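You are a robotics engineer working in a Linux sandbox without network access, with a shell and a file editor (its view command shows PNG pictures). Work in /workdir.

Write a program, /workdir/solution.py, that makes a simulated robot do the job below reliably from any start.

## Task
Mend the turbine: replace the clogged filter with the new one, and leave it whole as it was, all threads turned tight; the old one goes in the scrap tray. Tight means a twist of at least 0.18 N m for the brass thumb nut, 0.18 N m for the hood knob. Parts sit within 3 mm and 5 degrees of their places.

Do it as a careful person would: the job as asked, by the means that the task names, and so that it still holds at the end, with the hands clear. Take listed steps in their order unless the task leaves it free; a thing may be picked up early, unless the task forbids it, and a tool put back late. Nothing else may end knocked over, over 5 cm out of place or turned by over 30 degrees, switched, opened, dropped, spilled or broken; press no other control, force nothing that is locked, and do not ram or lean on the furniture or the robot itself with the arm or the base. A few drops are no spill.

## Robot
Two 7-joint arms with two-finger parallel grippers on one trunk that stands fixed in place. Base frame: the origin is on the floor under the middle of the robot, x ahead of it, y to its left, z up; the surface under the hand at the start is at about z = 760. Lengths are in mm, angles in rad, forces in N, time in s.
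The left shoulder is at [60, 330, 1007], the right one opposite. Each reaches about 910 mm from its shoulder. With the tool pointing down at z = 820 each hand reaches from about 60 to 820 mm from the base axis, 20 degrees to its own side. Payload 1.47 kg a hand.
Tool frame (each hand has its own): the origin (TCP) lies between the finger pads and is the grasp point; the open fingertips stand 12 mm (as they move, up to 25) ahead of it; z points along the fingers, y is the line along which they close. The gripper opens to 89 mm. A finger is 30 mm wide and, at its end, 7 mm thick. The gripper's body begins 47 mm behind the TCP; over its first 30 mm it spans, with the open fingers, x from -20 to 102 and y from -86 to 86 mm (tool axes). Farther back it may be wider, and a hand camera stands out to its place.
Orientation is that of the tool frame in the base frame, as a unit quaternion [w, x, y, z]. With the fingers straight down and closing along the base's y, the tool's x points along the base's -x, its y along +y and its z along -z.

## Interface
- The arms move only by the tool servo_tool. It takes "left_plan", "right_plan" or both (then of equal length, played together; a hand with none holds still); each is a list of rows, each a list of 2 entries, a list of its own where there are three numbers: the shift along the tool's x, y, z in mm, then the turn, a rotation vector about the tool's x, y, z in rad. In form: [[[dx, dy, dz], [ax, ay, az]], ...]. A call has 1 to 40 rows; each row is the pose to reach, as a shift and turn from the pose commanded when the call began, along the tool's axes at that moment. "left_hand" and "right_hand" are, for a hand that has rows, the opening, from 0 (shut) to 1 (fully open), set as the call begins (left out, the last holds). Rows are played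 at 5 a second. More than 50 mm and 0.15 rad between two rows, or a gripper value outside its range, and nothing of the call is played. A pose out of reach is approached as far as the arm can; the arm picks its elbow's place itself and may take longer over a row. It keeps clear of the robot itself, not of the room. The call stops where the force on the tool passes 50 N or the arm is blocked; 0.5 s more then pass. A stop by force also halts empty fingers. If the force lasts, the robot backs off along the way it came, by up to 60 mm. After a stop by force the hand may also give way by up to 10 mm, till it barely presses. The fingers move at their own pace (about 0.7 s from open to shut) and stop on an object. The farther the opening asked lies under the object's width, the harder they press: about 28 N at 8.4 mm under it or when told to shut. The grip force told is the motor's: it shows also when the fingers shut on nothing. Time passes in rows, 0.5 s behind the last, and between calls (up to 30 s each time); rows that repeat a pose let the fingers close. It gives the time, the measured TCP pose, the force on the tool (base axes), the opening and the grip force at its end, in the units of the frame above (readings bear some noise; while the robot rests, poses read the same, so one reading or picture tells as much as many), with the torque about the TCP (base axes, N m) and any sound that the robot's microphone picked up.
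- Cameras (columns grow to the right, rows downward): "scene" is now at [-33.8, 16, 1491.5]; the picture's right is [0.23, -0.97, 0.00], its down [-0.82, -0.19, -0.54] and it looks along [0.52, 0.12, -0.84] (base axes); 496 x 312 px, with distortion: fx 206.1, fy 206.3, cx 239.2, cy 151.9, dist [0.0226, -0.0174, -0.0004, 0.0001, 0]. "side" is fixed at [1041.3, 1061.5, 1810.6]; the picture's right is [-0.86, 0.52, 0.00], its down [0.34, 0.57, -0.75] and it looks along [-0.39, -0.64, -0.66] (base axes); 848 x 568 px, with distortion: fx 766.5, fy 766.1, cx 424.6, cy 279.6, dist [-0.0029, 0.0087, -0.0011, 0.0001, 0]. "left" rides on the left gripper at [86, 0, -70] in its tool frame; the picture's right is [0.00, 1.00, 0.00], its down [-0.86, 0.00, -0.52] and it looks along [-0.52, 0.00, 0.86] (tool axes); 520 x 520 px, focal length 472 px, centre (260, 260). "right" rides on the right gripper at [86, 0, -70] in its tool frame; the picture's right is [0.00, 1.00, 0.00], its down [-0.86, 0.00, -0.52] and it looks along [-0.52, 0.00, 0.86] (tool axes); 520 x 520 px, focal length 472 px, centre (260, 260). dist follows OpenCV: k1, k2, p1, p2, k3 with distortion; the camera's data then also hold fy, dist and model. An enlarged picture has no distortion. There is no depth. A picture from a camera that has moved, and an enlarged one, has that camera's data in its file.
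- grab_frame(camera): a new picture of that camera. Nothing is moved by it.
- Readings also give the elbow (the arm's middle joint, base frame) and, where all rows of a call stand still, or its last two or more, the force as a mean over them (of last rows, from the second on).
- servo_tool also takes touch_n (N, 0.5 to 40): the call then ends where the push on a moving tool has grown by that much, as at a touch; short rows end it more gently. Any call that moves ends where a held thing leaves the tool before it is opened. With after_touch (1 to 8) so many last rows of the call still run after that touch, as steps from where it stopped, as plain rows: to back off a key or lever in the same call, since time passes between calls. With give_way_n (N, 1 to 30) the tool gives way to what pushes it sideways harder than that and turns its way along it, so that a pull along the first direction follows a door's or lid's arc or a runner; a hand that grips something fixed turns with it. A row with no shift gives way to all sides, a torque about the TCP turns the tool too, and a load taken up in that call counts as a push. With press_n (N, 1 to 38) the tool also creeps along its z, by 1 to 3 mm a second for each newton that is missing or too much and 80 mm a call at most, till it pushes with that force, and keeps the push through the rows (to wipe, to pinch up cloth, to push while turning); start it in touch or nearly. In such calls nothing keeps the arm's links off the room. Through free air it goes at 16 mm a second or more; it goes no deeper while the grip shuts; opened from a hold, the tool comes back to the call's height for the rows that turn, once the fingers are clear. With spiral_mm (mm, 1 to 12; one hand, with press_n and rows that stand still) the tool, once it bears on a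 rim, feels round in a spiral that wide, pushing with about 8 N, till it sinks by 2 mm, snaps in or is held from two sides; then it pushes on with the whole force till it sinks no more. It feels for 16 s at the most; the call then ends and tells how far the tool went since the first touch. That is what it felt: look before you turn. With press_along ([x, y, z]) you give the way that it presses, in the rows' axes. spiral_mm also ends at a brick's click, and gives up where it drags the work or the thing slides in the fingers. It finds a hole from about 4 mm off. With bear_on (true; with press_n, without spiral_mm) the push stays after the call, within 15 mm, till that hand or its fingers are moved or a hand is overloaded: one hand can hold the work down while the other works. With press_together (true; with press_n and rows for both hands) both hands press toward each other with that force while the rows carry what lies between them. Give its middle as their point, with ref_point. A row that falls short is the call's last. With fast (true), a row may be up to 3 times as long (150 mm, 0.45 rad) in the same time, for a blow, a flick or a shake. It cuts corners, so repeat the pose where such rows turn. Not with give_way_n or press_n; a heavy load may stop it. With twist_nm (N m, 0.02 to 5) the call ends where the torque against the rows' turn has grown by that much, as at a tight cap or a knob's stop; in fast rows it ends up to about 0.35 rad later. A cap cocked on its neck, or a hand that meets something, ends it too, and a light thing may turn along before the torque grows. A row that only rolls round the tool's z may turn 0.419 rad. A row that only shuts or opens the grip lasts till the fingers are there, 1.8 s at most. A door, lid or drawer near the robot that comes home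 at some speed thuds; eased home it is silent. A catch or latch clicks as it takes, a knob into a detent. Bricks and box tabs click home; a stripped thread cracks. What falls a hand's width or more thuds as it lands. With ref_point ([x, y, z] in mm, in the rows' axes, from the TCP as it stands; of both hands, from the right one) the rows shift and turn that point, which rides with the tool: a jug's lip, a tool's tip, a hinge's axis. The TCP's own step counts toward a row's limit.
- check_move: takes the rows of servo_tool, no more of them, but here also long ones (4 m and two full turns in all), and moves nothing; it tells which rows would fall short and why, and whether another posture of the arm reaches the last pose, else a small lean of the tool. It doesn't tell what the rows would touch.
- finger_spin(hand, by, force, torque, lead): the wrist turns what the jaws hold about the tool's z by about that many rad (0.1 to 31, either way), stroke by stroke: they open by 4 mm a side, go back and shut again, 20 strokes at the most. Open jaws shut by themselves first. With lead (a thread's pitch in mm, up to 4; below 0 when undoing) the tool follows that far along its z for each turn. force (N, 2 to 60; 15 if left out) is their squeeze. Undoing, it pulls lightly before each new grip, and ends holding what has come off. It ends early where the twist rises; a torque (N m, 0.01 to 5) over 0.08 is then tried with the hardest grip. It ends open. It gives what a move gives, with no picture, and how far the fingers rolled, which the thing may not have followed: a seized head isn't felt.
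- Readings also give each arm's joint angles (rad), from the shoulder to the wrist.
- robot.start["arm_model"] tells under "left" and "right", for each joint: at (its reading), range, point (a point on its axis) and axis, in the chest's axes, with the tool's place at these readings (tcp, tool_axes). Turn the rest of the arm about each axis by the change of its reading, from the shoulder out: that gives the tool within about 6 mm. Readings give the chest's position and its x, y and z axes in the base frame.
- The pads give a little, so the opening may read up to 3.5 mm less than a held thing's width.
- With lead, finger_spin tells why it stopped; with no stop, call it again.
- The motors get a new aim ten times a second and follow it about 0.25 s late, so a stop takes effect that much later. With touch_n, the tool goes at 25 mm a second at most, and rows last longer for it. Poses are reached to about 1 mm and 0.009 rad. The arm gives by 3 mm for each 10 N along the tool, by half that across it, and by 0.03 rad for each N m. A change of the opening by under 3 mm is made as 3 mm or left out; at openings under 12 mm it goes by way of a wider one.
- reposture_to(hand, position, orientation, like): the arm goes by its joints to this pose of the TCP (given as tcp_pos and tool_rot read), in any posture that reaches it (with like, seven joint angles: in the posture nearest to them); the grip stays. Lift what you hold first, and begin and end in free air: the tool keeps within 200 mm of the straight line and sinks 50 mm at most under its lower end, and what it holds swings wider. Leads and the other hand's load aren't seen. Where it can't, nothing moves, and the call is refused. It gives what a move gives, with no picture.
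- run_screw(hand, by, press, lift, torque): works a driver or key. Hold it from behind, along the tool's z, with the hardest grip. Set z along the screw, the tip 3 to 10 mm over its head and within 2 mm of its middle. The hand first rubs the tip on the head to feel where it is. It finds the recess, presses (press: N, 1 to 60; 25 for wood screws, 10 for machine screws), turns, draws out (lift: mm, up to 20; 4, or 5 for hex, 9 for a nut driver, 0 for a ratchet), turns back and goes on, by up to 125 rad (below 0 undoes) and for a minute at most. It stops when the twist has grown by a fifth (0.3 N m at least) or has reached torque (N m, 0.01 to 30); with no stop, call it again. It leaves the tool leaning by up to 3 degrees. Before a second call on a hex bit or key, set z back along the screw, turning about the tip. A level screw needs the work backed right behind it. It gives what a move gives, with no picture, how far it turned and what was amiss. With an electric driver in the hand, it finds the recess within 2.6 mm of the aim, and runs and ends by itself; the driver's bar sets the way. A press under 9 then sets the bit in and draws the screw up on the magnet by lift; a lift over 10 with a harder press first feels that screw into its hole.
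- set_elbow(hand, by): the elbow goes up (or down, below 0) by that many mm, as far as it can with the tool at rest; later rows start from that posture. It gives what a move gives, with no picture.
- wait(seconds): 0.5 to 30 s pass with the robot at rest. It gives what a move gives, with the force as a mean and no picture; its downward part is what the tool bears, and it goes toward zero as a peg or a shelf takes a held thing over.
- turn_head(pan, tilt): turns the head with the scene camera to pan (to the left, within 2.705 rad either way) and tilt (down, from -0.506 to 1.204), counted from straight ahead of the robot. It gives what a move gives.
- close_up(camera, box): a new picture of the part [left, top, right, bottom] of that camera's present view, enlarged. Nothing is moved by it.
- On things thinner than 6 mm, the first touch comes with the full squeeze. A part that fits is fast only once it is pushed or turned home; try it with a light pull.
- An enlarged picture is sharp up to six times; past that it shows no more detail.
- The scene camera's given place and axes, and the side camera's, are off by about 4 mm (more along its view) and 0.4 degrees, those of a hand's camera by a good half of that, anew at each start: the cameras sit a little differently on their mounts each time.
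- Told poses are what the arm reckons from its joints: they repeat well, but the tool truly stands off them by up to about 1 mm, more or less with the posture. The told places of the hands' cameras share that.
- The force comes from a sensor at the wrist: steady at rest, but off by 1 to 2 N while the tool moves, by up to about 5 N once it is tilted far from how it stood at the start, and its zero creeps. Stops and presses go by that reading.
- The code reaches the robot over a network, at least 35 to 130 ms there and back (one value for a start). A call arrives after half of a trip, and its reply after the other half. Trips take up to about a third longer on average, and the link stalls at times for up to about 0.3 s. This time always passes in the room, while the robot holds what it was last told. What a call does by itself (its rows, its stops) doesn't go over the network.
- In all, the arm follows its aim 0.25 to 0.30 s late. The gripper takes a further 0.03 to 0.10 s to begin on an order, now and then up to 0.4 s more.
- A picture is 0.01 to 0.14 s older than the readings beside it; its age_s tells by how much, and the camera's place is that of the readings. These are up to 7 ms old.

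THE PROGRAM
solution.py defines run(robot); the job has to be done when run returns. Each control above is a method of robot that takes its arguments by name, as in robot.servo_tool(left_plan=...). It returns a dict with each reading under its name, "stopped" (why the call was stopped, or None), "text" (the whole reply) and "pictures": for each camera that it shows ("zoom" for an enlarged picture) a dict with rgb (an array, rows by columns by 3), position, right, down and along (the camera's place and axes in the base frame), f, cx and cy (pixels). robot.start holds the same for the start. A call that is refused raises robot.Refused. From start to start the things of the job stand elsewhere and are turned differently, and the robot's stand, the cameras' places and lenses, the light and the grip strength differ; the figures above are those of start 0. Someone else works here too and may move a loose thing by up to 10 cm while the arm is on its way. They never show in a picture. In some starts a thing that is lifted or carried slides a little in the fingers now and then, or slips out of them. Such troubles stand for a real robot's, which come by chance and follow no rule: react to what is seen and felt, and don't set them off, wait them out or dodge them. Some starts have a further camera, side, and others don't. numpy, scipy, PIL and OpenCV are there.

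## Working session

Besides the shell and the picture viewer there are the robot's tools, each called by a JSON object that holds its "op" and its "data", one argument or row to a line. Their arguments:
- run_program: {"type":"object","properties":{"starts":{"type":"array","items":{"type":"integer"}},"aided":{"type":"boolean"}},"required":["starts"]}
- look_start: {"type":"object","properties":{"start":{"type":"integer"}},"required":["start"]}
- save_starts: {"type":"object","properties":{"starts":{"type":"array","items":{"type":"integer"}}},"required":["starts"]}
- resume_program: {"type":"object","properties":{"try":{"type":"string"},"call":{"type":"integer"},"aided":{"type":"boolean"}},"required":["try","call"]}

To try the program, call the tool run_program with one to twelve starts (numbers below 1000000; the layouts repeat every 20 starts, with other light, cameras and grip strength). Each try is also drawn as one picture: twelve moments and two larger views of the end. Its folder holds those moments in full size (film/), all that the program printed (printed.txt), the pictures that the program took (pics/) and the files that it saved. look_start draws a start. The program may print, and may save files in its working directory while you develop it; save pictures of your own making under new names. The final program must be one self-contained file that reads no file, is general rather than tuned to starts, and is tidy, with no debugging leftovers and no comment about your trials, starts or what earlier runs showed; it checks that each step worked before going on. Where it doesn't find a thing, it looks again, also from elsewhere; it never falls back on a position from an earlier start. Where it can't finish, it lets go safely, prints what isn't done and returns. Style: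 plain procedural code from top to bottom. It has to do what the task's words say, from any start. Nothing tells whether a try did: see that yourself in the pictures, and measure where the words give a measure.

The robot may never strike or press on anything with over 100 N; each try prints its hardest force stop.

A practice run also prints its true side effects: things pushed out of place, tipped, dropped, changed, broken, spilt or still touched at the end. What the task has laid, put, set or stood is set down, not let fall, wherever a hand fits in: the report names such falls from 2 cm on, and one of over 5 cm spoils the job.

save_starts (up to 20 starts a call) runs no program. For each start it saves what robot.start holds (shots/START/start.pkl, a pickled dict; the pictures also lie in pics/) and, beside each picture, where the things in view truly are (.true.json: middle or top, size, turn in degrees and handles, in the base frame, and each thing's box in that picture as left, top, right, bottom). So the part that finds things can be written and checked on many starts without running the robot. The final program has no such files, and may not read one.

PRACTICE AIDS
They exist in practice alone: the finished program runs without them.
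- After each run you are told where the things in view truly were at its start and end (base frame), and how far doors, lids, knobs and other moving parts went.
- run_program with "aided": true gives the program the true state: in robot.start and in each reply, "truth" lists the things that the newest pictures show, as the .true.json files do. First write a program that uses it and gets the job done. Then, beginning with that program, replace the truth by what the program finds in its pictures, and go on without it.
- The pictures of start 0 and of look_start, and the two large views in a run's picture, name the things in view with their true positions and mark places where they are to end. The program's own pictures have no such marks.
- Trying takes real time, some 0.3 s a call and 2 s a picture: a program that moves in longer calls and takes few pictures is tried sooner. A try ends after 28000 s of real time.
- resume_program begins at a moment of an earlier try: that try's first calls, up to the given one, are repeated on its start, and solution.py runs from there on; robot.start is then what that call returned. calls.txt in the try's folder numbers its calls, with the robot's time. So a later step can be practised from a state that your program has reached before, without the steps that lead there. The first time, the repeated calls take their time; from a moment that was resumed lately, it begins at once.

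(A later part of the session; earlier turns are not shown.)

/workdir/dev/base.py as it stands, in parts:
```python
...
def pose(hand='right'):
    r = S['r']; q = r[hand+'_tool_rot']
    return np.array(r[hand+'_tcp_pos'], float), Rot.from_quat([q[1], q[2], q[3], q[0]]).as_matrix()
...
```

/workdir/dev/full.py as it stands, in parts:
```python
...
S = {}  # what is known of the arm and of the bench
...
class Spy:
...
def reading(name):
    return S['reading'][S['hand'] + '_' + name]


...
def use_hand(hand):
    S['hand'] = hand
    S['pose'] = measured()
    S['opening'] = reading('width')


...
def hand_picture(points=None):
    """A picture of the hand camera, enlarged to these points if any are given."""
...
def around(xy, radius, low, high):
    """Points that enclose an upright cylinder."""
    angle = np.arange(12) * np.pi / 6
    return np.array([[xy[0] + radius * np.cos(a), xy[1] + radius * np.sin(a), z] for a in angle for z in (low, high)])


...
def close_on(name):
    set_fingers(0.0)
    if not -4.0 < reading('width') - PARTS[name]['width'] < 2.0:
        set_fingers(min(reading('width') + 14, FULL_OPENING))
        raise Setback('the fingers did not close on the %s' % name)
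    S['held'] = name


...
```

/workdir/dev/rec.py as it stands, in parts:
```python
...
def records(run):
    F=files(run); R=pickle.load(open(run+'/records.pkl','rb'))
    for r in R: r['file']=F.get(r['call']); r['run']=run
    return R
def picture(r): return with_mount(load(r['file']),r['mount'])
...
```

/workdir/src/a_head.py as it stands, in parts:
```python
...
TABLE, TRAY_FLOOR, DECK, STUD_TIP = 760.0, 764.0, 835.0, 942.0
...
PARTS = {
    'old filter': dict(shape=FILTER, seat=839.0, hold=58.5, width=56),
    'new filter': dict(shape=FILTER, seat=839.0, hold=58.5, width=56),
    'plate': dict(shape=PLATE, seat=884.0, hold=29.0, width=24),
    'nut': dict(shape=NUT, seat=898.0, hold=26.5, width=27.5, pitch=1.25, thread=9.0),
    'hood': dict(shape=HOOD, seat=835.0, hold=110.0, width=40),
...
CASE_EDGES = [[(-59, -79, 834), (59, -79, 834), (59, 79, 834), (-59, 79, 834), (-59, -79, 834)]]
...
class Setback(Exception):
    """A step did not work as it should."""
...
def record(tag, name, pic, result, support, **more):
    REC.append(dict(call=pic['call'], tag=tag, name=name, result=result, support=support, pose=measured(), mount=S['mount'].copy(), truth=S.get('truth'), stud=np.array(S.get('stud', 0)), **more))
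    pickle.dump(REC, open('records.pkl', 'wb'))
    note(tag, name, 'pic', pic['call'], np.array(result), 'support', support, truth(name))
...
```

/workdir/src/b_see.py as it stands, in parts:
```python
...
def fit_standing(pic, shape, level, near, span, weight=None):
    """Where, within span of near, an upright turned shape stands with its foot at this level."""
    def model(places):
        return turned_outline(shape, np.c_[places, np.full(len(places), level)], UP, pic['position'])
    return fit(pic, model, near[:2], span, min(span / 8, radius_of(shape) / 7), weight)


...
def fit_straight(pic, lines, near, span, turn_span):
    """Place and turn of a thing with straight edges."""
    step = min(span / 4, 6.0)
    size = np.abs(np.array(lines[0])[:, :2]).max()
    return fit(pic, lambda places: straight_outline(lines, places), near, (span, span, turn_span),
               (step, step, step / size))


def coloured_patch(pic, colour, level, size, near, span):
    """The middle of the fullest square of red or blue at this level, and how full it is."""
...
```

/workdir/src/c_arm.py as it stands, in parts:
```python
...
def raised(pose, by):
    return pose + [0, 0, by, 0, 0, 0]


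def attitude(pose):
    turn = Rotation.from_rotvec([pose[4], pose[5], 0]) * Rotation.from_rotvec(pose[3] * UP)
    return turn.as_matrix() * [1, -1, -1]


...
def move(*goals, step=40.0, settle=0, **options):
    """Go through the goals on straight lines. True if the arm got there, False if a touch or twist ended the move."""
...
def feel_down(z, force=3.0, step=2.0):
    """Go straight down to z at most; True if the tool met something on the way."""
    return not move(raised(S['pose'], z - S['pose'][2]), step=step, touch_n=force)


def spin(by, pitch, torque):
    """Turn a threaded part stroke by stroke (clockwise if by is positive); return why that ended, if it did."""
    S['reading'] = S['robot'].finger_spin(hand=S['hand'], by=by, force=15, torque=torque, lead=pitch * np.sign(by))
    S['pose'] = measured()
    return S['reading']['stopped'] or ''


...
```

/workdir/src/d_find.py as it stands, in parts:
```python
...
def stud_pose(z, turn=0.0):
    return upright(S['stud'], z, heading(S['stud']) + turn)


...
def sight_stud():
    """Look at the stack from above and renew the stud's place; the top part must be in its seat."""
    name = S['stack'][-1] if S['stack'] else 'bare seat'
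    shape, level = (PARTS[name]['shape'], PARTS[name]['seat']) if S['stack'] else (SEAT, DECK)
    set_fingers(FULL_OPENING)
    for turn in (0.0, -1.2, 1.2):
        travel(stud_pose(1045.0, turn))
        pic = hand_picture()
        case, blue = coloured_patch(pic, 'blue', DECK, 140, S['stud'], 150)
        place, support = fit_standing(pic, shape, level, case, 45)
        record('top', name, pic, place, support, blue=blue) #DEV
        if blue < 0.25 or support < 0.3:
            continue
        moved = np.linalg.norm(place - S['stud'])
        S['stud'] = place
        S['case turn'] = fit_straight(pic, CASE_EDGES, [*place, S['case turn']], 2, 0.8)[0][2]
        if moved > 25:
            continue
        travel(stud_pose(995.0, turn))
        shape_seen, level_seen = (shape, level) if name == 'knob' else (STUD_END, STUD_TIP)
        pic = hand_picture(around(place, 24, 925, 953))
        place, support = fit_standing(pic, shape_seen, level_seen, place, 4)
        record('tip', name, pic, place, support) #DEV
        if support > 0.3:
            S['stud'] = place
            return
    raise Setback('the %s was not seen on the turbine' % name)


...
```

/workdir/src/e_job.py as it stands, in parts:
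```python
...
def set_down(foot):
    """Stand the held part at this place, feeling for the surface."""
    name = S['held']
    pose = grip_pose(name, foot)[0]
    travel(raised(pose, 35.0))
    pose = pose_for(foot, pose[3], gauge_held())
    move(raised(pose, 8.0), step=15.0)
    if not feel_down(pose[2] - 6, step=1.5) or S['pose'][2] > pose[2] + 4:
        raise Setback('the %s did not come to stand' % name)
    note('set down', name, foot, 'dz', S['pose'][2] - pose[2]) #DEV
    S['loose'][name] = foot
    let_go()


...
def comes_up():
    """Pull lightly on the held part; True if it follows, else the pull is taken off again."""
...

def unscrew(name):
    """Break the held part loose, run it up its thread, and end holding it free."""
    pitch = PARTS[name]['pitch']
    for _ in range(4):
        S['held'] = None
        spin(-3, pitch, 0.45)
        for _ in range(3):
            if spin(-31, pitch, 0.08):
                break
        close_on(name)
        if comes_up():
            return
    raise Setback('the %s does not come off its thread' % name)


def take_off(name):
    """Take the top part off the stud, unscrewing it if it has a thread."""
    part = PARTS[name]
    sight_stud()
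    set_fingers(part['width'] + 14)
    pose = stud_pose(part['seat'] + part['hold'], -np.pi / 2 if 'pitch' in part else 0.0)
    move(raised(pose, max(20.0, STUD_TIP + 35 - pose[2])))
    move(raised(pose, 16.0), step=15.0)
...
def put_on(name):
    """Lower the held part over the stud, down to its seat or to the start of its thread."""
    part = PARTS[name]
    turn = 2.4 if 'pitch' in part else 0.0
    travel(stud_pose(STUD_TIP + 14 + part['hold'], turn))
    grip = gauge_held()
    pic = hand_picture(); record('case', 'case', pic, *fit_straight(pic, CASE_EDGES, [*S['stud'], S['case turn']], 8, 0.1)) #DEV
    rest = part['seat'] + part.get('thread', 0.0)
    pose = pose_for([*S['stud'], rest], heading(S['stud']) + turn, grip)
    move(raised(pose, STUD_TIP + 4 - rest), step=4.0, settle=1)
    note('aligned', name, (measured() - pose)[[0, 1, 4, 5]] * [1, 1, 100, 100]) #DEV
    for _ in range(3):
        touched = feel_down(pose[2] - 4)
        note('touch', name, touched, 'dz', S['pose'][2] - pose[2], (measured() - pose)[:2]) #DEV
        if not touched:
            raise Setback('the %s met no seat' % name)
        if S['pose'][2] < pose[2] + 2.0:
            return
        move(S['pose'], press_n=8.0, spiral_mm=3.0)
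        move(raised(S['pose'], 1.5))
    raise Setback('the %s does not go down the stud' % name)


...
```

```bash
cd /workdir; cat > dev/probe.py <<'EOF'


def run(robot):
    robot = Spy(robot)
    S.update(robot=robot, reading=robot.start, held=None, mount=np.zeros(6), loose={}, stack=[])
    use_hand('left')
    close_on('nut')
    start = S['pose'].copy()
    S['reading'] = robot.servo_tool(left_plan=[[[0, 0, -1.5], [0, 0, 0]]] * 4)
    for k in range(1, 22):
        S['reading'] = robot.servo_tool(left_plan=[[[0, 0, 0], [0, 0, -0.05 if k < 12 else -0.2]]] * 4)
        print(k, reading('tcp_pos'), reading('joint angles')[6], reading('ft_force'), reading('wrist_torque'), reading('width'))
        if abs(reading('wrist_torque')[2]) > 0.5: break
    hand_picture(around([575, 70], 22, 895, 930))
EOF
cat dev/full.py dev/probe.py > solution.py; grep -E "^   #(39|4[0-5]|8[1-9]) " runs/019_start40/log.txt | cut -c1-330;  grep -E "finge" runs/016_start4?/log.txt | cut -c1-330
```

```text
   #39 73s finge {'by': -3, 'force': 15, 'torque': 0.45, 'lead': np.float64(-1.0)} [425.1, 70.0, 961.9] j7 -1.25 F [-0.1, 0.0, 0.2] Tz 0.0 w 44.8  {'fingers rolled': -3.002, 'strokes': 2}
   #40 138s finge {'by': -31, 'force': 15, 'torque': 0.08, 'lead': np.float64(-1.0)} [424.3, 69.6, 964.3] j7 -3.06 F [0.5, 0.6, 0.1] Tz -0.01 w 44.4  {'fingers rolled': -14.486, 'strokes': 6}
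   #41 211s finge {'by': -31, 'force': 15, 'torque': 0.08, 'lead': np.float64(-1.0)} [424.7, 70.2, 966.6] j7 -3.06 F [0.5, 0.2, -0.2] Tz -0.01 w 44.0  {'fingers rolled': -15.708, 'strokes': 6}
   #42 241s finge {'by': -31, 'force': 15, 'torque': 0.08, 'lead': np.float64(-1.0)} [424.1, 69.9, 972.4] j7 -3.06 F [0.6, 0.5, -0.4] Tz -0.02 w 28.8 it has come off its thread and is still held {'fingers rolled': -6.283, 'strokes': 3}
   #43 242s servo  [424.1, 69.9, 972.4] j7 -3.06 F [0.6, 0.4, -0.3] Tz -0.01 w 28.8  
   #44 244s servo {'touch_n': 5.0} [424.3, 69.8, 979.0] j7 -3.07 F [0.5, 0.0, -0.2] Tz -0.01 w 28.8  
   #45 245s servo {'touch_n': 8.0} [424.3, 69.7, 981.0] j7 -3.07 F [0.4, 0.5, -0.2] Tz -0.01 w 28.8  
   #81 318s finge {'by': -3, 'force': 15, 'torque': 0.45, 'lead': np.float64(-1.25)} [425.1, 69.9, 925.6] j7 -1.72 F [0.4, 0.1, 0.0] Tz 0.01 w 42.0  {'fingers rolled': -3.002, 'strokes': 2}
   #82 392s finge {'by': -31, 'force': 15, 'torque': 0.08, 'lead': np.float64(-1.25)} [424.5, 70.3, 930.1] j7 -2.74 F [0.7, -0.3, 0.0] Tz 0.0 w 41.6  {'fingers rolled': -16.755, 'strokes': 6}
   #83 465s finge {'by': -31, 'force': 15, 'torque': 0.08, 'lead': np.float64(-1.25)} [424.9, 70.4, 932.9] j7 -2.74 F [0.4, 0.0, 0.0] Tz 0.01 w 42.0  {'fingers rolled': -15.708, 'strokes': 6}
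   #84 501s finge {'by': -31, 'force': 15, 'torque': 0.08, 'lead': np.float64(-1.25)} [425.0, 70.5, 933.1] j7 -0.07 F [0.8, 0.1, 0.1] Tz 0.01 w 40.7 the twist at the wrist rose to the torque asked for {'fingers rolled': -3.264, 'strokes': 4}
   #85 502s servo  [425.0, 70.5, 933.1] j7 -0.07 F [0.8, 0.1, 0.2] Tz 0.01 w 28.0  
   #86 504s servo {'touch_n': 5.0} [425.1, 70.3, 938.8] j7 -0.06 F [0.6, 0.1, -0.7] Tz 0.01 w 28.0  
   #87 507s servo {'touch_n': 8.0} [424.7, 71.0, 980.4] j7 -0.03 F [0.8, -0.2, -0.7] Tz 0.01 w 28.0  
   #88 512s servo  [320.1, -60.8, 821.7] j7 1.71 F [0.9, 0.3, -0.4] Tz 0.01 w 28.0  
runs/016_start40/log.txt:   #39 126s finge {'by': -31, 'force': 15, 'torque': 0.45, 'lead': np.float64(-1.0)} [424.8, 69.5, 964.7] j7 -3.06 F [0.4, 0.4, -0.2] Tz 0.0 w 44.8  {'fingers rolled': -17.453, 'strokes': 6}
runs/016_start40/log.txt:   #40 200s finge {'by': -31, 'force': 15, 'torque': 0.45, 'lead': np.float64(-1.0)} [425.1, 69.9, 966.7] j7 -3.06 F [0.6, 0.4, -0.2] Tz 0.0 w 44.0  {'fingers rolled': -15.708, 'strokes': 6}
runs/016_start40/log.txt:   #41 230s finge {'by': -31, 'force': 15, 'torque': 0.45, 'lead': np.float64(-1.0)} [424.7, 69.3, 972.9] j7 -3.06 F [0.6, 0.6, -0.6] Tz 0.0 w 28.8 it has come off its thread and is still held {'fingers rolled': -6.283, 'strokes': 3}
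runs/016_start40/log.txt:   #79 358s finge {'by': -31, 'force': 15, 'torque': 0.45, 'lead': np.float64(-1.25)} [424.8, 70.4, 927.4] j7 -2.88 F [0.7, -0.2, 0.1] Tz -0.01 w 42.0  {'fingers rolled': -16.755, 'strokes': 6}
runs/016_start40/log.txt:   #80 431s finge {'by': -31, 'force': 15, 'torque': 0.45, 'lead': np.float64(-1.25)} [425.2, 70.4, 931.9] j7 -2.72 F [0.8, 0.0, 0.1] Tz 0.01 w 42.4  {'fingers rolled': -15.533, 'strokes': 6}
runs/016_start40/log.txt:   #81 504s finge {'by': -31, 'force': 15, 'torque': 0.45, 'lead': np.float64(-1.25)} [424.8, 70.2, 933.2] j7 -1.04 F [0.7, 0.2, 0.0] Tz 0.0 w 41.2 the twist at the wrist rose to the torque asked for {'fingers rolled': -9.966, 'strokes': 7}
runs/016_start40/log.txt:   #82 519s finge {'by': -31, 'force': 15, 'torque': 0.45, 'lead': np.float64(-1.25)} [424.9, 70.9, 932.9] j7 -1.04 F [0.5, 0.3, 0.1] Tz 0.01 w 41.2 the twist at the wrist rose to the torque asked for {'fingers rolled': -0.89, 'strokes': 2}
runs/016_start40/log.txt:   #83 534s finge {'by': -31, 'force': 15, 'torque': 0.45, 'lead': np.float64(-1.25)} [424.7, 70.3, 932.8] j7 -1.03 F [0.7, 0.8, -0.1] Tz 0.0 w 41.2 the twist at the wrist rose to the torque asked for {'fingers rolled': -0.89, 'strokes': 2}
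runs/016_start40/log.txt:   #84 548s finge {'by': -31, 'force': 15, 'torque': 0.45, 'lead': np.float64(-1.25)} [424.6, 68.2, 933.1] j7 -1.03 F [0.8, 0.3, -0.1] Tz 0.0 w 41.6 the twist at the wrist rose to the torque asked for {'fingers rolled': -1.047, 'strokes': 2}
runs/016_start44/log.txt:   #39 125s finge {'by': -31, 'force': 15, 'torque': 0.45, 'lead': np.float64(-1.0)} [575.1, 69.8, 964.4] j7 2.74 F [-0.2, 0.2, 0.2] Tz 0.0 w 44.4  {'fingers rolled': -16.93, 'strokes': 6}
runs/016_start44/log.txt:   #40 198s finge {'by': -31, 'force': 15, 'torque': 0.45, 'lead': np.float64(-1.0)} [574.9, 69.6, 967.3] j7 2.75 F [-0.1, 0.2, 0.4] Tz 0.01 w 44.0  {'fingers rolled': -15.708, 'strokes': 6}
runs/016_start44/log.txt:   #41 229s finge {'by': -31, 'force': 15, 'torque': 0.45, 'lead': np.float64(-1.0)} [574.7, 70.6, 973.8] j7 2.74 F [-0.2, 0.2, 0.3] Tz 0.0 w 28.7 it has come off its thread and is still held {'fingers rolled': -6.283, 'strokes': 3}
runs/016_start44/log.txt:   #79 354s finge {'by': -31, 'force': 15, 'torque': 0.45, 'lead': np.float64(-1.25)} [575.4, 70.0, 928.5] j7 2.73 F [-0.1, 0.0, 0.4] Tz 0.0 w 41.7  {'fingers rolled': -16.93, 'strokes': 6}
runs/016_start44/log.txt:   #80 427s finge {'by': -31, 'force': 15, 'torque': 0.45, 'lead': np.float64(-1.25)} [574.8, 70.0, 931.4] j7 2.73 F [0.2, 0.0, 0.6] Tz 0.01 w 42.0  {'fingers rolled': -15.708, 'strokes': 6}
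runs/016_start44/log.txt:   #81 487s finge {'by': -31, 'force': 15, 'torque': 0.45, 'lead': np.float64(-1.25)} [574.7, 69.8, 932.1] j7 1.18 F [0.1, 0.0, 0.8] Tz 0.01 w 40.8 the twist at the wrist rose to the torque asked for {'fingers rolled': -6.44, 'strokes': 6}
runs/016_start44/log.txt:   #82 499s finge {'by': -31, 'force': 15, 'torque': 0.45, 'lead': np.float64(-1.25)} [574.8, 69.7, 932.3] j7 1.63 F [0.4, 0.3, 0.8] Tz 0.01 w 42.3 the twist at the wrist rose to the torque asked for {'fingers rolled': -0.192, 'strokes': 2}
runs/016_start44/log.txt:   #83 514s finge {'by': -31, 'force': 15, 'torque': 0.45, 'lead': np.float64(-1.25)} [575.9, 71.1, 932.3] j7 1.62 F [0.2, 0.0, 0.9] Tz 0.01 w 41.7 the twist at the wrist rose to the torque asked for {'fingers rolled': -0.908, 'strokes': 2}
runs/016_start44/log.txt:   #84 528s finge {'by': -31, 'force': 15, 'torque': 0.45, 'lead': np.float64(-1.25)} [575.6, 71.7, 932.3] j7 1.61 F [0.4, 0.1, 1.1] Tz 0.01 w 41.7 the twist at the wrist rose to the torque asked for {'fingers rolled': -0.908, 'strokes': 2}
```

{"op": "resume_program", "data": {
  "try": "019_start44",
  "call": 84,
  "aided": true
}}

```text
start 44: the program ran to its end; ended at 550 s after 24 calls; force stops 0; side effects: st nut is still touched; picture: runs/021_start44/film.png
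truly, at the start (base frame, mm): new filter middle [452.0, 84.0, 782.0], turned -172.0 degrees; filter hood middle [575.0, 70.0, 884.0], turned -90.0 degrees; hood knob middle [575.0, 70.0, 942.0], turned -90.0 degrees; scrap tray top [590.0, -120.0, 764.0], turned -90.0 degrees; scrap tray middle [590.0, -120.0, 772.0], turned -90.0 degrees
truly, at the end (base frame, mm): new filter middle [452.0, 84.0, 782.0], turned -172.0 degrees; filter plate middle [575.0, 70.0, 891.0], turned -90.0 degrees; filter hood middle [450.0, -130.0, 809.0], turned -113.0 degrees; brass thumb nut middle [575.0, 70.0, 913.0], turned 161.0 degrees; hood knob middle [460.0, -50.0, 768.0], turned 98.0 degrees; clogged filter middle [575.0, 70.0, 861.0], turned -90.0 degrees; scrap tray top [590.0, -120.0, 764.0], turned -90.0 degrees; spray turbine middle [575.0, 77.0, 851.0], turned -90.0 degrees; rack pole middle [748.0, 92.0, 874.0], turned 161.0 degrees; scrap tray middle [590.0, -120.0, 772.0], turned -90.0 degrees; rack pole middle [734.0, 268.0, 874.0], turned -152.0 degrees; spray turbine leaflet middle [554.0, 458.0, 893.0], turned -96.0 degrees; front left rack shelf middle [981.0, 198.0, 778.0], turned 4.0 degrees
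1 [575.1, 69.7, 934.0] 0.049 [0.4, -0.3, -2.1] [0.02, 0.06, -0.02] 27.2
2 [575.1, 69.7, 934.0] 0.096 [0.4, 0.0, -1.9] [0.01, 0.05, -0.06] 27.2
3 [575.1, 69.6, 934.1] 0.143 [0.3, 0.0, -1.9] [0.0, 0.05, 0.0] 26.9
4 [575.2, 69.6, 934.2] 0.19 [0.6, 0.3, -1.8] [0.0, 0.03, -0.29] 26.4
5 [575.3, 69.6, 934.2] 0.229 [0.8, 0.4, -1.9] [-0.03, 0.07, -0.44] 26.9
6 [575.4, 69.7, 934.4] 0.279 [1.4, -0.1, -1.9] [0.08, 0.03, -0.37] 27.2
7 [575.3, 69.8, 934.4] 0.325 [0.3, 0.1, -1.7] [0.01, 0.04, -0.34] 27.5
8 [575.4, 70.0, 934.4] 0.379 [0.2, 0.3, -1.9] [-0.01, 0.03, -0.33] 27.5
9 [575.4, 70.0, 934.4] 0.424 [0.3, 0.0, -1.9] [0.02, 0.05, -0.28] 28.1
10 [575.5, 70.0, 934.5] 0.473 [0.4, 0.2, -1.6] [0.0, 0.05, -0.24] 28.1
11 [575.4, 70.0, 934.6] 0.524 [0.4, 0.3, -1.6] [0.01, 0.05, -0.22] 28.1
12 [575.3, 70.2, 934.9] 0.721 [-0.4, 0.4, 0.3] [-0.02, 0.05, 0.03] 27.2
13 [575.4, 70.3, 934.9] 0.908 [0.4, 0.2, 0.9] [0.03, 0.04, -0.36] 27.2
14 [574.9, 70.2, 935.3] 1.105 [0.4, -0.2, 0.6] [0.14, 0.12, -0.18] 28.1
15 [574.7, 70.1, 935.4] 1.3 [-1.5, 1.2, 1.8] [0.15, 0.15, -0.04] 27.2
16 [574.6, 70.1, 935.3] 1.478 [0.2, 0.2, 1.0] [0.07, 0.15, -0.39] 27.2
17 [574.6, 70.0, 935.3] 1.682 [0.7, 0.3, 0.9] [0.01, 0.12, -0.19] 28.1
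18 [574.6, 70.2, 935.3] 1.878 [0.9, 1.1, 1.0] [0.05, 0.14, -0.06] 27.5
19 [574.7, 69.2, 935.0] 2.056 [1.3, -1.0, 0.7] [0.01, 0.1, -0.44] 26.9
20 [574.7, 70.0, 935.2] 2.262 [0.5, 0.8, 0.9] [0.02, 0.1, -0.17] 28.1
21 [574.9, 70.0, 935.2] 2.45 [0.3, -1.0, 0.6] [0.02, 0.0, -0.09] 27.5
```

```bash
cd /workdir; cat > dev/probe.py <<'EOF'


def run(robot):
    robot = Spy(robot)
    S.update(robot=robot, reading=robot.start, held=None, mount=np.zeros(6), loose={}, stack=[])
    use_hand('left')
    close_on('nut')
    start = S['pose'].copy()
    def go(dz, a):
        S['reading'] = robot.servo_tool(left_plan=[[[0, 0, -dz], [0, 0, -a]]] * 4)
        print(dz, a, reading('tcp_pos'), reading('joint angles')[6], reading('ft_force'), reading('wrist_torque'), reading('width'))
    for k in range(8): go(-0.04, -0.14)
    go(1.5, 0)
    for k in range(14):
        go(0.04, 0.14)
        if abs(reading('wrist_torque')[2]) > 0.3: break
    go(2, 0); go(2, 0)
EOF
cat dev/full.py dev/probe.py > solution.py
```

```text
(no output)
```

{"op": "resume_program", "data": {
  "try": "019_start44",
  "call": 84,
  "aided": true
}}

```text
start 44: the program ran to its end; ended at 554 s after 26 calls; force stops 0; side effects: st nut is still touched; picture: runs/022_start44/film.png
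truly, at the start (base frame, mm): new filter middle [452.0, 84.0, 782.0], turned -172.0 degrees; filter hood middle [575.0, 70.0, 884.0], turned -90.0 degrees; hood knob middle [575.0, 70.0, 942.0], turned -90.0 degrees; scrap tray top [590.0, -120.0, 764.0], turned -90.0 degrees; scrap tray middle [590.0, -120.0, 772.0], turned -90.0 degrees
truly, at the end (base frame, mm): new filter middle [452.0, 84.0, 782.0], turned -172.0 degrees; filter plate middle [575.0, 70.0, 891.0], turned -90.0 degrees; filter hood middle [450.0, -130.0, 809.0], turned -113.0 degrees; brass thumb nut middle [575.0, 69.0, 918.0], turned -161.0 degrees; hood knob middle [460.0, -50.0, 768.0], turned 98.0 degrees; clogged filter middle [575.0, 70.0, 861.0], turned -90.0 degrees; scrap tray top [590.0, -120.0, 764.0], turned -90.0 degrees; spray turbine middle [575.0, 77.0, 851.0], turned -90.0 degrees; rack pole middle [748.0, 92.0, 874.0], turned 161.0 degrees; scrap tray middle [590.0, -120.0, 772.0], turned -90.0 degrees; rack pole middle [734.0, 268.0, 874.0], turned -152.0 degrees; spray turbine leaflet middle [554.0, 458.0, 893.0], turned -96.0 degrees
-0.04 -0.14 [575.1, 69.6, 934.0] -0.138 [0.3, -0.5, 0.9] [0.03, 0.07, 0.0] 27.2
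-0.04 -0.14 [575.0, 69.6, 933.9] -0.272 [0.5, 0.1, 0.7] [0.0, 0.08, 0.02] 27.2
-0.04 -0.14 [575.0, 69.6, 933.9] -0.405 [0.4, -0.2, 0.9] [-0.05, 0.11, 0.02] 27.2
-0.04 -0.14 [575.0, 69.4, 933.9] -0.538 [0.5, 0.6, 0.8] [-0.04, 0.11, -0.02] 27.2
-0.04 -0.14 [574.9, 69.4, 933.8] -0.67 [0.5, -0.2, 1.1] [-0.02, 0.09, 0.0] 27.2
-0.04 -0.14 [574.8, 69.4, 933.8] -0.808 [0.2, 0.3, 1.0] [-0.04, 0.07, 0.01] 27.2
-0.04 -0.14 [574.7, 69.4, 933.8] -0.941 [0.7, 0.0, 0.8] [0.0, 0.09, 0.01] 27.2
-0.04 -0.14 [574.6, 69.3, 933.7] -1.073 [0.7, -0.3, 1.0] [0.01, 0.09, 0.01] 27.2
1.5 0 [574.6, 69.3, 933.7] -1.073 [1.2, -0.7, -4.0] [0.0, 0.06, 0.01] 27.2
0.04 0.14 [574.7, 69.3, 933.7] -0.942 [0.6, -0.2, -4.8] [-0.01, 0.06, 0.01] 27.2
0.04 0.14 [574.8, 69.3, 933.8] -0.805 [0.3, -0.1, -4.8] [0.01, 0.04, 0.0] 27.2
0.04 0.14 [574.8, 69.3, 933.8] -0.665 [0.5, -0.6, -5.1] [0.03, 0.06, 0.01] 27.2
0.04 0.14 [574.9, 69.4, 933.9] -0.538 [0.6, -0.1, -4.9] [-0.03, 0.05, 0.02] 27.2
0.04 0.14 [575.0, 69.4, 934.1] -0.403 [-0.4, -0.1, -2.4] [0.0, 0.04, 0.02] 26.9
0.04 0.14 [575.0, 69.4, 934.1] -0.269 [0.3, 0.1, -2.2] [0.03, 0.05, 0.0] 26.9
0.04 0.14 [575.1, 69.4, 934.1] -0.133 [0.1, -0.5, -1.9] [0.07, 0.04, 0.02] 26.9
0.04 0.14 [575.2, 69.5, 934.2] 0.002 [0.0, -0.3, -1.8] [0.18, 0.0, 0.0] 26.9
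0.04 0.14 [575.3, 69.6, 935.1] 0.14 [0.7, -0.1, 0.2] [0.01, 0.1, 0.0] 26.9
0.04 0.14 [575.2, 69.6, 935.4] 0.271 [0.4, -0.1, 0.3] [0.01, 0.06, 0.01] 26.9
0.04 0.14 [575.2, 69.7, 935.0] 0.403 [0.6, -0.2, 0.3] [0.02, 0.08, 0.01] 26.9
0.04 0.14 [575.2, 69.7, 935.3] 0.539 [0.6, 0.1, 0.3] [0.01, 0.08, 0.01] 26.9
0.04 0.14 [575.2, 69.7, 934.8] 0.675 [0.3, -0.2, 0.2] [0.03, 0.04, 0.0] 26.9
0.04 0.14 [575.2, 70.0, 935.2] 0.803 [0.3, 0.5, 0.3] [0.01, 0.03, 0.0] 26.9
2 0 [575.2, 69.7, 937.3] 0.803 [0.5, 0.0, 0.3] [0.01, 0.07, 0.0] 26.9
2 0 [575.2, 69.8, 939.1] 0.803 [0.2, 0.0, 0.2] [-0.01, 0.03, 0.0] 26.9
```

```bash
cd /workdir; python3 - <<'EOF'
def sub(f,a,b):
    s=open(f).read(); assert s.count(a)==1,(f,a,s.count(a)); open(f,'w').write(s.replace(a,b))
def swap(f,name,new):
    s=open(f).read(); i=s.index('def '+name+'('); j=s.find('\n\n\n',i); j=len(s) if j<0 else j
    open(f,'w').write(s[:i]+new.strip('\n')+(s[j:] or '\n'))
open('dev/ed.py','w').write('''
def sub(f,a,b):
    s=open(f).read(); assert s.count(a)==1,(f,a,s.count(a)); open(f,'w').write(s.replace(a,b))
def swap(f,name,new):
    s=open(f).read(); i=s.index('def '+name+'('); j=s.find('\\n\\n\\n',i); j=len(s) if j<0 else j
    open(f,'w').write(s[:i]+new.strip('\\n')+(s[j:] or '\\n'))
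A,B,C,D,E=('/workdir/src/'+n for n in('a_head.py','b_see.py','c_arm.py','d_find.py','e_job.py'))
''')
D='src/d_find.py';E='src/e_job.py'
swap(E,'unscrew','''
def unscrew(name):
    """Break the held part loose, run it up its thread, and end holding it free."""
    pitch = PARTS[name]['pitch']
    S['held'] = None
    spin(-3, pitch, 0.45)
    for _ in range(10):
        ended = spin(-31, pitch, 0.08)
        if 'come off' in ended:
            close_on(name)
        elif ended:
            # Where it catches, it is eased back and then turned on under a light pull.
            move(stud_pose(S['pose'][2]))
            close_on(name)
            move(turned(S['pose'], -1.1), twist_nm=0.15)
            move(raised(S['pose'], 1.5))
            move(turned(raised(S['pose'], 0.7), 2.6), twist_nm=0.45)
        if ended and comes_up():
            return
        S['held'] = None
    raise Setback('the %s does not come off its thread' % name)
''')
sub('src/c_arm.py',"def attitude(pose):","def turned(pose, by):\n    return pose + [0, 0, 0, by, 0, 0]\n\n\ndef attitude(pose):")
sub(D,"""        case, blue = coloured_patch(pic, 'blue', DECK, 140, S['stud'], 150)
        place, support = fit_standing(pic, shape, level, case, 45)
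        record('top', name, pic, place, support, blue=blue) #DEV
        if blue < 0.25 or support < 0.3:
            continue
        moved = np.linalg.norm(place - S['stud'])
        S['stud'] = place
        S['case turn'] = fit_straight(pic, CASE_EDGES, [*place, S['case turn']], 2, 0.8)[0][2]
        if moved > 25:
            continue
""","""        case, case_support = fit_straight(pic, CASE_EDGES, [*S['stud'], S['case turn']], 120, 0.7)
        record('case', 'case', pic, case, case_support) #DEV
        place, support = fit_standing(pic, shape, level, case, 6)
        record('top', name, pic, place, support) #DEV
        if min(case_support, support) < 0.25:
            continue
        moved = np.linalg.norm(place - S['stud'])
        S['stud'], S['case turn'] = place, case[2]
        if moved > 25:
            continue
""")
sub(E,"touched = feel_down(pose[2] - 4)","touched = feel_down(pose[2] - 8)")
sub(E,"feel_down(pose[2] - 6, step=1.5)","feel_down(pose[2] - 9, step=1.5)")
EOF
dev/build.sh; cat > /tmp/t.py <<'EOF'
import sys; sys.path.insert(0,'/workdir/dev')
from rec import *
import time
for run in ('runs/019_start40','runs/019_start44'):
    for r in records(run):
        if r['tag']=='top':
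            t=time.time(); c,s=fit_straight(picture(r),CASE_EDGES,[*(r['stud']+[40,-60]),0.2],120,0.7); print(r['call'],c-[*r['stud'],0],'%.2f %.1fs'%(s,time.time()-t))
EOF
python3 /tmp/t.py
```

```text
863 solution.py
13 [-2.94 -4.12 -0.03] 0.46 0.4s
30 [ 0.06  0.38 -0.  ] 0.63 0.4s
54 [0.06 0.38 0.  ] 0.61 0.4s
72 [0.44 0.19 0.  ] 0.73 0.4s
96 [0.44 0.75 0.01] 0.72 0.4s
114 [0.44 0.38 0.  ] 0.73 0.4s
116 [ 0.81 -0.38 -0.  ] 0.73 0.4s
118 [-0.31  0.56  0.  ] 0.72 0.4s
138 [0.62 0.19 0.  ] 0.73 0.4s
140 [ 1.19 -0.56 -0.  ] 0.72 0.4s
142 [-0.31  0.56  0.  ] 0.72 0.4s
165 [0.06 0.   0.  ] 0.72 0.4s
167 [ 0.81 -0.38 -0.  ] 0.74 0.4s
169 [-0.69  0.38  0.  ] 0.71 0.4s
191 [0.25 0.94 0.  ] 0.73 0.4s
193 [ 0.81  0.   -0.  ] 0.74 0.4s
195 [-0.5   0.94  0.  ] 0.73 0.3s
226 [0.44 0.56 0.  ] 0.73 0.3s
228 [ 1.   -0.19 -0.  ] 0.74 0.4s
230 [-0.31  0.56 -0.  ] 0.72 0.3s
253 [ 0.25  0.38 -0.  ] 0.60 0.4s
282 [0.06 0.38 0.  ] 0.63 0.4s
13 [-10.44   1.5   -0.  ] 0.58 0.4s
30 [ 0.44 -0.75 -0.  ] 0.55 0.4s
54 [ 0.44 -1.12 -0.  ] 0.57 0.4s
72 [-0.31 -0.75 -0.  ] 0.71 0.4s
106 [ 0.25 -0.75 -0.  ] 0.70 0.4s
124 [-0.12 -0.75 -0.  ] 0.71 0.4s
126 [-0.88 -1.69 -0.  ] 0.72 0.4s
146 [ 0.44 -0.75  0.  ] 0.70 0.4s
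169 [ 0.44 -0.75 -0.  ] 0.71 0.4s
```

{"op": "run_program", "data": {
  "starts": [41,42,43,45,46,47,48,49,50,51,52,53],
  "aided": true
}}

```text
start 41: the program ran to its end; ended at 526 s after 92 calls; force stops 0; side effects: none; picture: runs/023_start41/film.png
truly, at the start (base frame, mm): new filter middle [409.0, 151.0, 782.0], turned -35.0 degrees; filter hood middle [525.0, 70.0, 884.0], turned -90.0 degrees; hood knob middle [525.0, 70.0, 942.0], turned -90.0 degrees; scrap tray top [540.0, -120.0, 764.0], turned -90.0 degrees; spray turbine leaflet middle [478.0, 423.0, 893.0], turned -93.0 degrees; rack pole middle [684.0, 268.0, 874.0], turned -152.0 degrees; spray turbine middle [525.0, 77.0, 851.0], turned -90.0 degrees
truly, at the end (base frame, mm): new filter middle [409.0, 151.0, 782.0], turned -35.0 degrees; filter plate middle [525.0, 70.0, 891.0], turned -90.0 degrees; filter hood middle [561.0, -288.0, 809.0], turned -129.0 degrees; brass thumb nut middle [445.0, -14.0, 766.0], turned 5.0 degrees; hood knob middle [441.0, -238.0, 768.0], turned 157.0 degrees; clogged filter middle [525.0, 70.0, 861.0], turned -90.0 degrees; scrap tray top [540.0, -120.0, 764.0], turned -90.0 degrees; spray turbine leaflet middle [478.0, 423.0, 893.0], turned -93.0 degrees
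Not done: the nut slipped from the fingers

start 42: the program ran to its end; ended at 1125 s after 278 calls; force stops 0; side effects: none; picture: runs/023_start42/film.png
truly, at the start (base frame, mm): new filter middle [412.0, 164.0, 782.0], turned 92.0 degrees; filter hood middle [525.0, 70.0, 884.0], turned -90.0 degrees; hood knob middle [525.0, 70.0, 942.0], turned -90.0 degrees; scrap tray top [540.0, -120.0, 764.0], turned -90.0 degrees; spray turbine middle [525.0, 77.0, 851.0], turned -90.0 degrees; spray turbine leaflet middle [485.0, 427.0, 893.0], turned -88.0 degrees; scrap tray middle [540.0, -120.0, 772.0], turned -90.0 degrees
truly, at the end (base frame, mm): new filter middle [525.0, 70.0, 861.0], turned 110.0 degrees; filter hood middle [525.0, 69.0, 884.0], turned -167.0 degrees; hood knob middle [525.0, 70.0, 942.0], turned -62.0 degrees; clogged filter middle [544.0, -117.0, 786.0], turned -77.0 degrees; scrap tray top [540.0, -120.0, 764.0], turned -90.0 degrees; spray turbine leaflet middle [485.0, 427.0, 893.0], turned -88.0 degrees
done

start 43: the program ran to its end; ended at 569 s after 117 calls; force stops 0; side effects: none; picture: runs/023_start43/film.png
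truly, at the start (base frame, mm): new filter middle [448.0, -63.0, 782.0], turned 114.0 degrees; filter hood middle [575.0, -80.0, 884.0], turned -90.0 degrees; hood knob middle [575.0, -80.0, 942.0], turned -90.0 degrees; scrap tray top [590.0, -270.0, 764.0], turned -90.0 degrees
truly, at the end (base frame, mm): new filter middle [448.0, -63.0, 782.0], turned 114.0 degrees; filter plate middle [487.0, -521.0, 767.0], turned -133.0 degrees; filter hood middle [607.0, -440.0, 809.0], turned -127.0 degrees; brass thumb nut middle [457.0, -200.0, 766.0], turned -152.0 degrees; hood knob middle [487.0, -390.0, 768.0], turned 136.0 degrees; clogged filter middle [576.0, -80.0, 861.0], turned -90.0 degrees; scrap tray top [590.0, -270.0, 764.0], turned -90.0 degrees
Not done: the plate slipped from the fingers

start 45: the program ran to its end; ended at 1101 s after 266 calls; force stops 0; side effects: none; picture: runs/023_start45/film.png
truly, at the start (base frame, mm): new filter middle [355.0, 54.0, 782.0], turned 122.0 degrees; filter hood middle [475.0, -30.0, 884.0], turned -90.0 degrees; hood knob middle [475.0, -30.0, 942.0], turned -90.0 degrees; scrap tray top [490.0, -220.0, 764.0], turned -90.0 degrees; spray turbine middle [475.0, -23.0, 851.0], turned -90.0 degrees; scrap tray middle [490.0, -220.0, 772.0], turned -90.0 degrees; rack pole middle [648.0, -8.0, 874.0], turned 161.0 degrees; rack pole middle [634.0, 168.0, 874.0], turned -152.0 degrees
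truly, at the end (base frame, mm): new filter middle [475.0, -30.0, 861.0], turned 151.0 degrees; filter hood middle [476.0, -30.0, 884.0], turned -90.0 degrees; hood knob middle [475.0, -30.0, 942.0], turned -60.0 degrees; clogged filter middle [487.0, -219.0, 786.0], turned -73.0 degrees; scrap tray top [490.0, -220.0, 764.0], turned -90.0 degrees; spray turbine leaflet middle [463.0, 348.0, 893.0], turned -82.0 degrees
done

start 46: the program ran to its end; ended at 631 s after 166 calls; force stops 0; side effects: none; picture: runs/023_start46/film.png
truly, at the start (base frame, mm): new filter middle [352.0, -114.0, 782.0], turned 174.0 degrees; filter hood middle [475.0, -30.0, 884.0], turned -90.0 degrees; hood knob middle [475.0, -30.0, 942.0], turned -90.0 degrees; scrap tray top [490.0, -220.0, 764.0], turned -90.0 degrees; spray turbine middle [475.0, -23.0, 851.0], turned -90.0 degrees; rack pole middle [648.0, -7.0, 874.0], turned 161.0 degrees; rack pole middle [634.0, 168.0, 874.0], turned -152.0 degrees
truly, at the end (base frame, mm): new filter middle [475.0, -30.0, 861.0], turned -142.0 degrees; filter plate middle [389.0, -458.0, 767.0], turned -147.0 degrees; filter hood middle [510.0, -379.0, 809.0], turned -132.0 degrees; brass thumb nut middle [359.0, -209.0, 766.0], turned 99.0 degrees; hood knob middle [390.0, -339.0, 768.0], turned 142.0 degrees; clogged filter middle [489.0, -219.0, 786.0], turned -74.0 degrees; scrap tray top [490.0, -220.0, 764.0], turned -90.0 degrees; spray turbine leaflet middle [429.0, 367.0, 893.0], turned -85.0 degrees
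Not done: the plate is not where it stood

start 47: the program ran to its end; ended at 1167 s after 270 calls; force stops 0; side effects: none; picture: runs/023_start47/film.png
truly, at the start (base frame, mm): new filter middle [371.0, -70.0, 782.0], turned 116.0 degrees; filter hood middle [525.0, -80.0, 884.0], turned -90.0 degrees; hood knob middle [525.0, -80.0, 942.0], turned -90.0 degrees; scrap tray top [540.0, -270.0, 764.0], turned -90.0 degrees; spray turbine middle [525.0, -73.0, 851.0], turned -90.0 degrees
truly, at the end (base frame, mm): new filter middle [525.0, -80.0, 861.0], turned -173.0 degrees; filter hood middle [525.0, -80.0, 884.0], turned -89.0 degrees; hood knob middle [525.0, -80.0, 942.0], turned -83.0 degrees; clogged filter middle [540.0, -270.0, 786.0], turned -66.0 degrees; scrap tray top [540.0, -270.0, 764.0], turned -90.0 degrees
done

start 48: the program ran to its end; ended at 1101 s after 275 calls; force stops 0; side effects: none; picture: runs/023_start48/film.png
truly, at the start (base frame, mm): new filter middle [399.0, 109.0, 782.0], turned -42.0 degrees; filter hood middle [525.0, 20.0, 884.0], turned -90.0 degrees; hood knob middle [525.0, 20.0, 942.0], turned -90.0 degrees; scrap tray top [540.0, -170.0, 764.0], turned -90.0 degrees
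truly, at the end (base frame, mm): new filter middle [525.0, 20.0, 861.0], turned -20.0 degrees; filter hood middle [525.0, 20.0, 884.0], turned -93.0 degrees; hood knob middle [525.0, 20.0, 942.0], turned -59.0 degrees; clogged filter middle [539.0, -168.0, 786.0], turned -68.0 degrees; scrap tray top [540.0, -170.0, 764.0], turned -90.0 degrees
done

start 49: the program ran to its end; ended at 1167 s after 279 calls; force stops 0; side effects: none; picture: runs/023_start49/film.png
truly, at the start (base frame, mm): new filter middle [414.0, 117.0, 782.0], turned -166.0 degrees; filter hood middle [525.0, 20.0, 884.0], turned -90.0 degrees; hood knob middle [525.0, 20.0, 942.0], turned -90.0 degrees; scrap tray top [540.0, -170.0, 764.0], turned -90.0 degrees; spray turbine middle [525.0, 27.0, 851.0], turned -90.0 degrees; rack pole middle [684.0, 218.0, 874.0], turned -152.0 degrees; spray turbine leaflet middle [524.0, 399.0, 893.0], turned -92.0 degrees; rack pole middle [698.0, 42.0, 874.0], turned 161.0 degrees
truly, at the end (base frame, mm): new filter middle [525.0, 20.0, 861.0], turned -136.0 degrees; filter hood middle [524.0, 20.0, 884.0], turned -96.0 degrees; hood knob middle [525.0, 20.0, 942.0], turned -61.0 degrees; clogged filter middle [541.0, -168.0, 786.0], turned -71.0 degrees; scrap tray top [540.0, -170.0, 764.0], turned -90.0 degrees
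done

start 50: the program ran to its end; ended at 1122 s after 277 calls; force stops 0; side effects: none; picture: runs/023_start50/film.png
truly, at the start (base frame, mm): new filter middle [365.0, 70.0, 782.0], turned -93.0 degrees; filter hood middle [475.0, 120.0, 884.0], turned -90.0 degrees; hood knob middle [475.0, 120.0, 942.0], turned -90.0 degrees; scrap tray top [490.0, -70.0, 764.0], turned -90.0 degrees; spray turbine middle [475.0, 127.0, 851.0], turned -90.0 degrees
truly, at the end (base frame, mm): new filter middle [475.0, 120.0, 861.0], turned -46.0 degrees; filter hood middle [475.0, 120.0, 884.0], turned -85.0 degrees; hood knob middle [475.0, 120.0, 942.0], turned -49.0 degrees; clogged filter middle [490.0, -67.0, 786.0], turned -84.0 degrees; scrap tray top [490.0, -70.0, 764.0], turned -90.0 degrees; spray turbine leaflet middle [444.0, 508.0, 893.0], turned -88.0 degrees
done

start 51: the program ran to its end; ended at 1202 s after 276 calls; force stops 0; side effects: none; picture: runs/023_start51/film.png
truly, at the start (base frame, mm): new filter middle [462.0, -10.0, 782.0], turned 111.0 degrees; filter hood middle [575.0, -30.0, 884.0], turned -90.0 degrees; hood knob middle [575.0, -30.0, 942.0], turned -90.0 degrees; scrap tray top [590.0, -220.0, 764.0], turned -90.0 degrees; spray turbine middle [575.0, -23.0, 851.0], turned -90.0 degrees; spray turbine leaflet middle [575.0, 311.0, 893.0], turned -96.0 degrees
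truly, at the end (base frame, mm): new filter middle [575.0, -30.0, 861.0], turned -31.0 degrees; filter hood middle [576.0, -31.0, 884.0], turned -90.0 degrees; hood knob middle [575.0, -30.0, 942.0], turned -67.0 degrees; clogged filter middle [590.0, -218.0, 786.0], turned -71.0 degrees; scrap tray top [590.0, -220.0, 764.0], turned -90.0 degrees
done

start 52: the program ran to its end; ended at 1122 s after 269 calls; force stops 0; side effects: none; picture: runs/023_start52/film.png
truly, at the start (base frame, mm): new filter middle [406.0, 54.0, 782.0], turned -3.0 degrees; filter hood middle [525.0, 20.0, 884.0], turned -90.0 degrees; hood knob middle [525.0, 20.0, 942.0], turned -90.0 degrees; scrap tray top [540.0, -170.0, 764.0], turned -90.0 degrees; spray turbine middle [525.0, 27.0, 851.0], turned -90.0 degrees; rack pole middle [684.0, 218.0, 874.0], turned -152.0 degrees; rack pole middle [698.0, 42.0, 874.0], turned 161.0 degrees; scrap tray middle [540.0, -170.0, 772.0], turned -90.0 degrees
truly, at the end (base frame, mm): new filter middle [525.0, 20.0, 861.0], turned 26.0 degrees; filter hood middle [525.0, 20.0, 884.0], turned -91.0 degrees; hood knob middle [525.0, 20.0, 942.0], turned -64.0 degrees; clogged filter middle [540.0, -171.0, 786.0], turned -71.0 degrees; scrap tray top [540.0, -170.0, 764.0], turned -90.0 degrees; spray turbine leaflet middle [491.0, 440.0, 893.0], turned -90.0 degrees
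done

start 53: the program ran to its end; ended at 693 s after 198 calls; force stops 0; side effects: none; picture: runs/023_start53/film.png
truly, at the start (base frame, mm): new filter middle [453.0, 220.0, 782.0], turned 178.0 degrees; filter hood middle [475.0, 70.0, 884.0], turned -90.0 degrees; hood knob middle [475.0, 70.0, 942.0], turned -90.0 degrees; scrap tray top [490.0, -120.0, 764.0], turned -90.0 degrees; scrap tray middle [490.0, -120.0, 772.0], turned -90.0 degrees; spray turbine middle [475.0, 77.0, 851.0], turned -90.0 degrees
truly, at the end (base frame, mm): new filter middle [475.0, 70.0, 861.0], turned -61.0 degrees; filter plate middle [475.0, 70.0, 891.0], turned -97.0 degrees; filter hood middle [508.0, -280.0, 809.0], turned -128.0 degrees; brass thumb nut middle [358.0, 186.0, 773.0], turned -45.0 degrees; hood knob middle [388.0, -240.0, 768.0], turned 159.0 degrees; clogged filter middle [488.0, -120.0, 786.0], turned -78.0 degrees; scrap tray top [490.0, -120.0, 764.0], turned -90.0 degrees; spray turbine leaflet middle [476.0, 480.0, 893.0], turned -94.0 degrees
Not done: the nut slipped from the fingers
```

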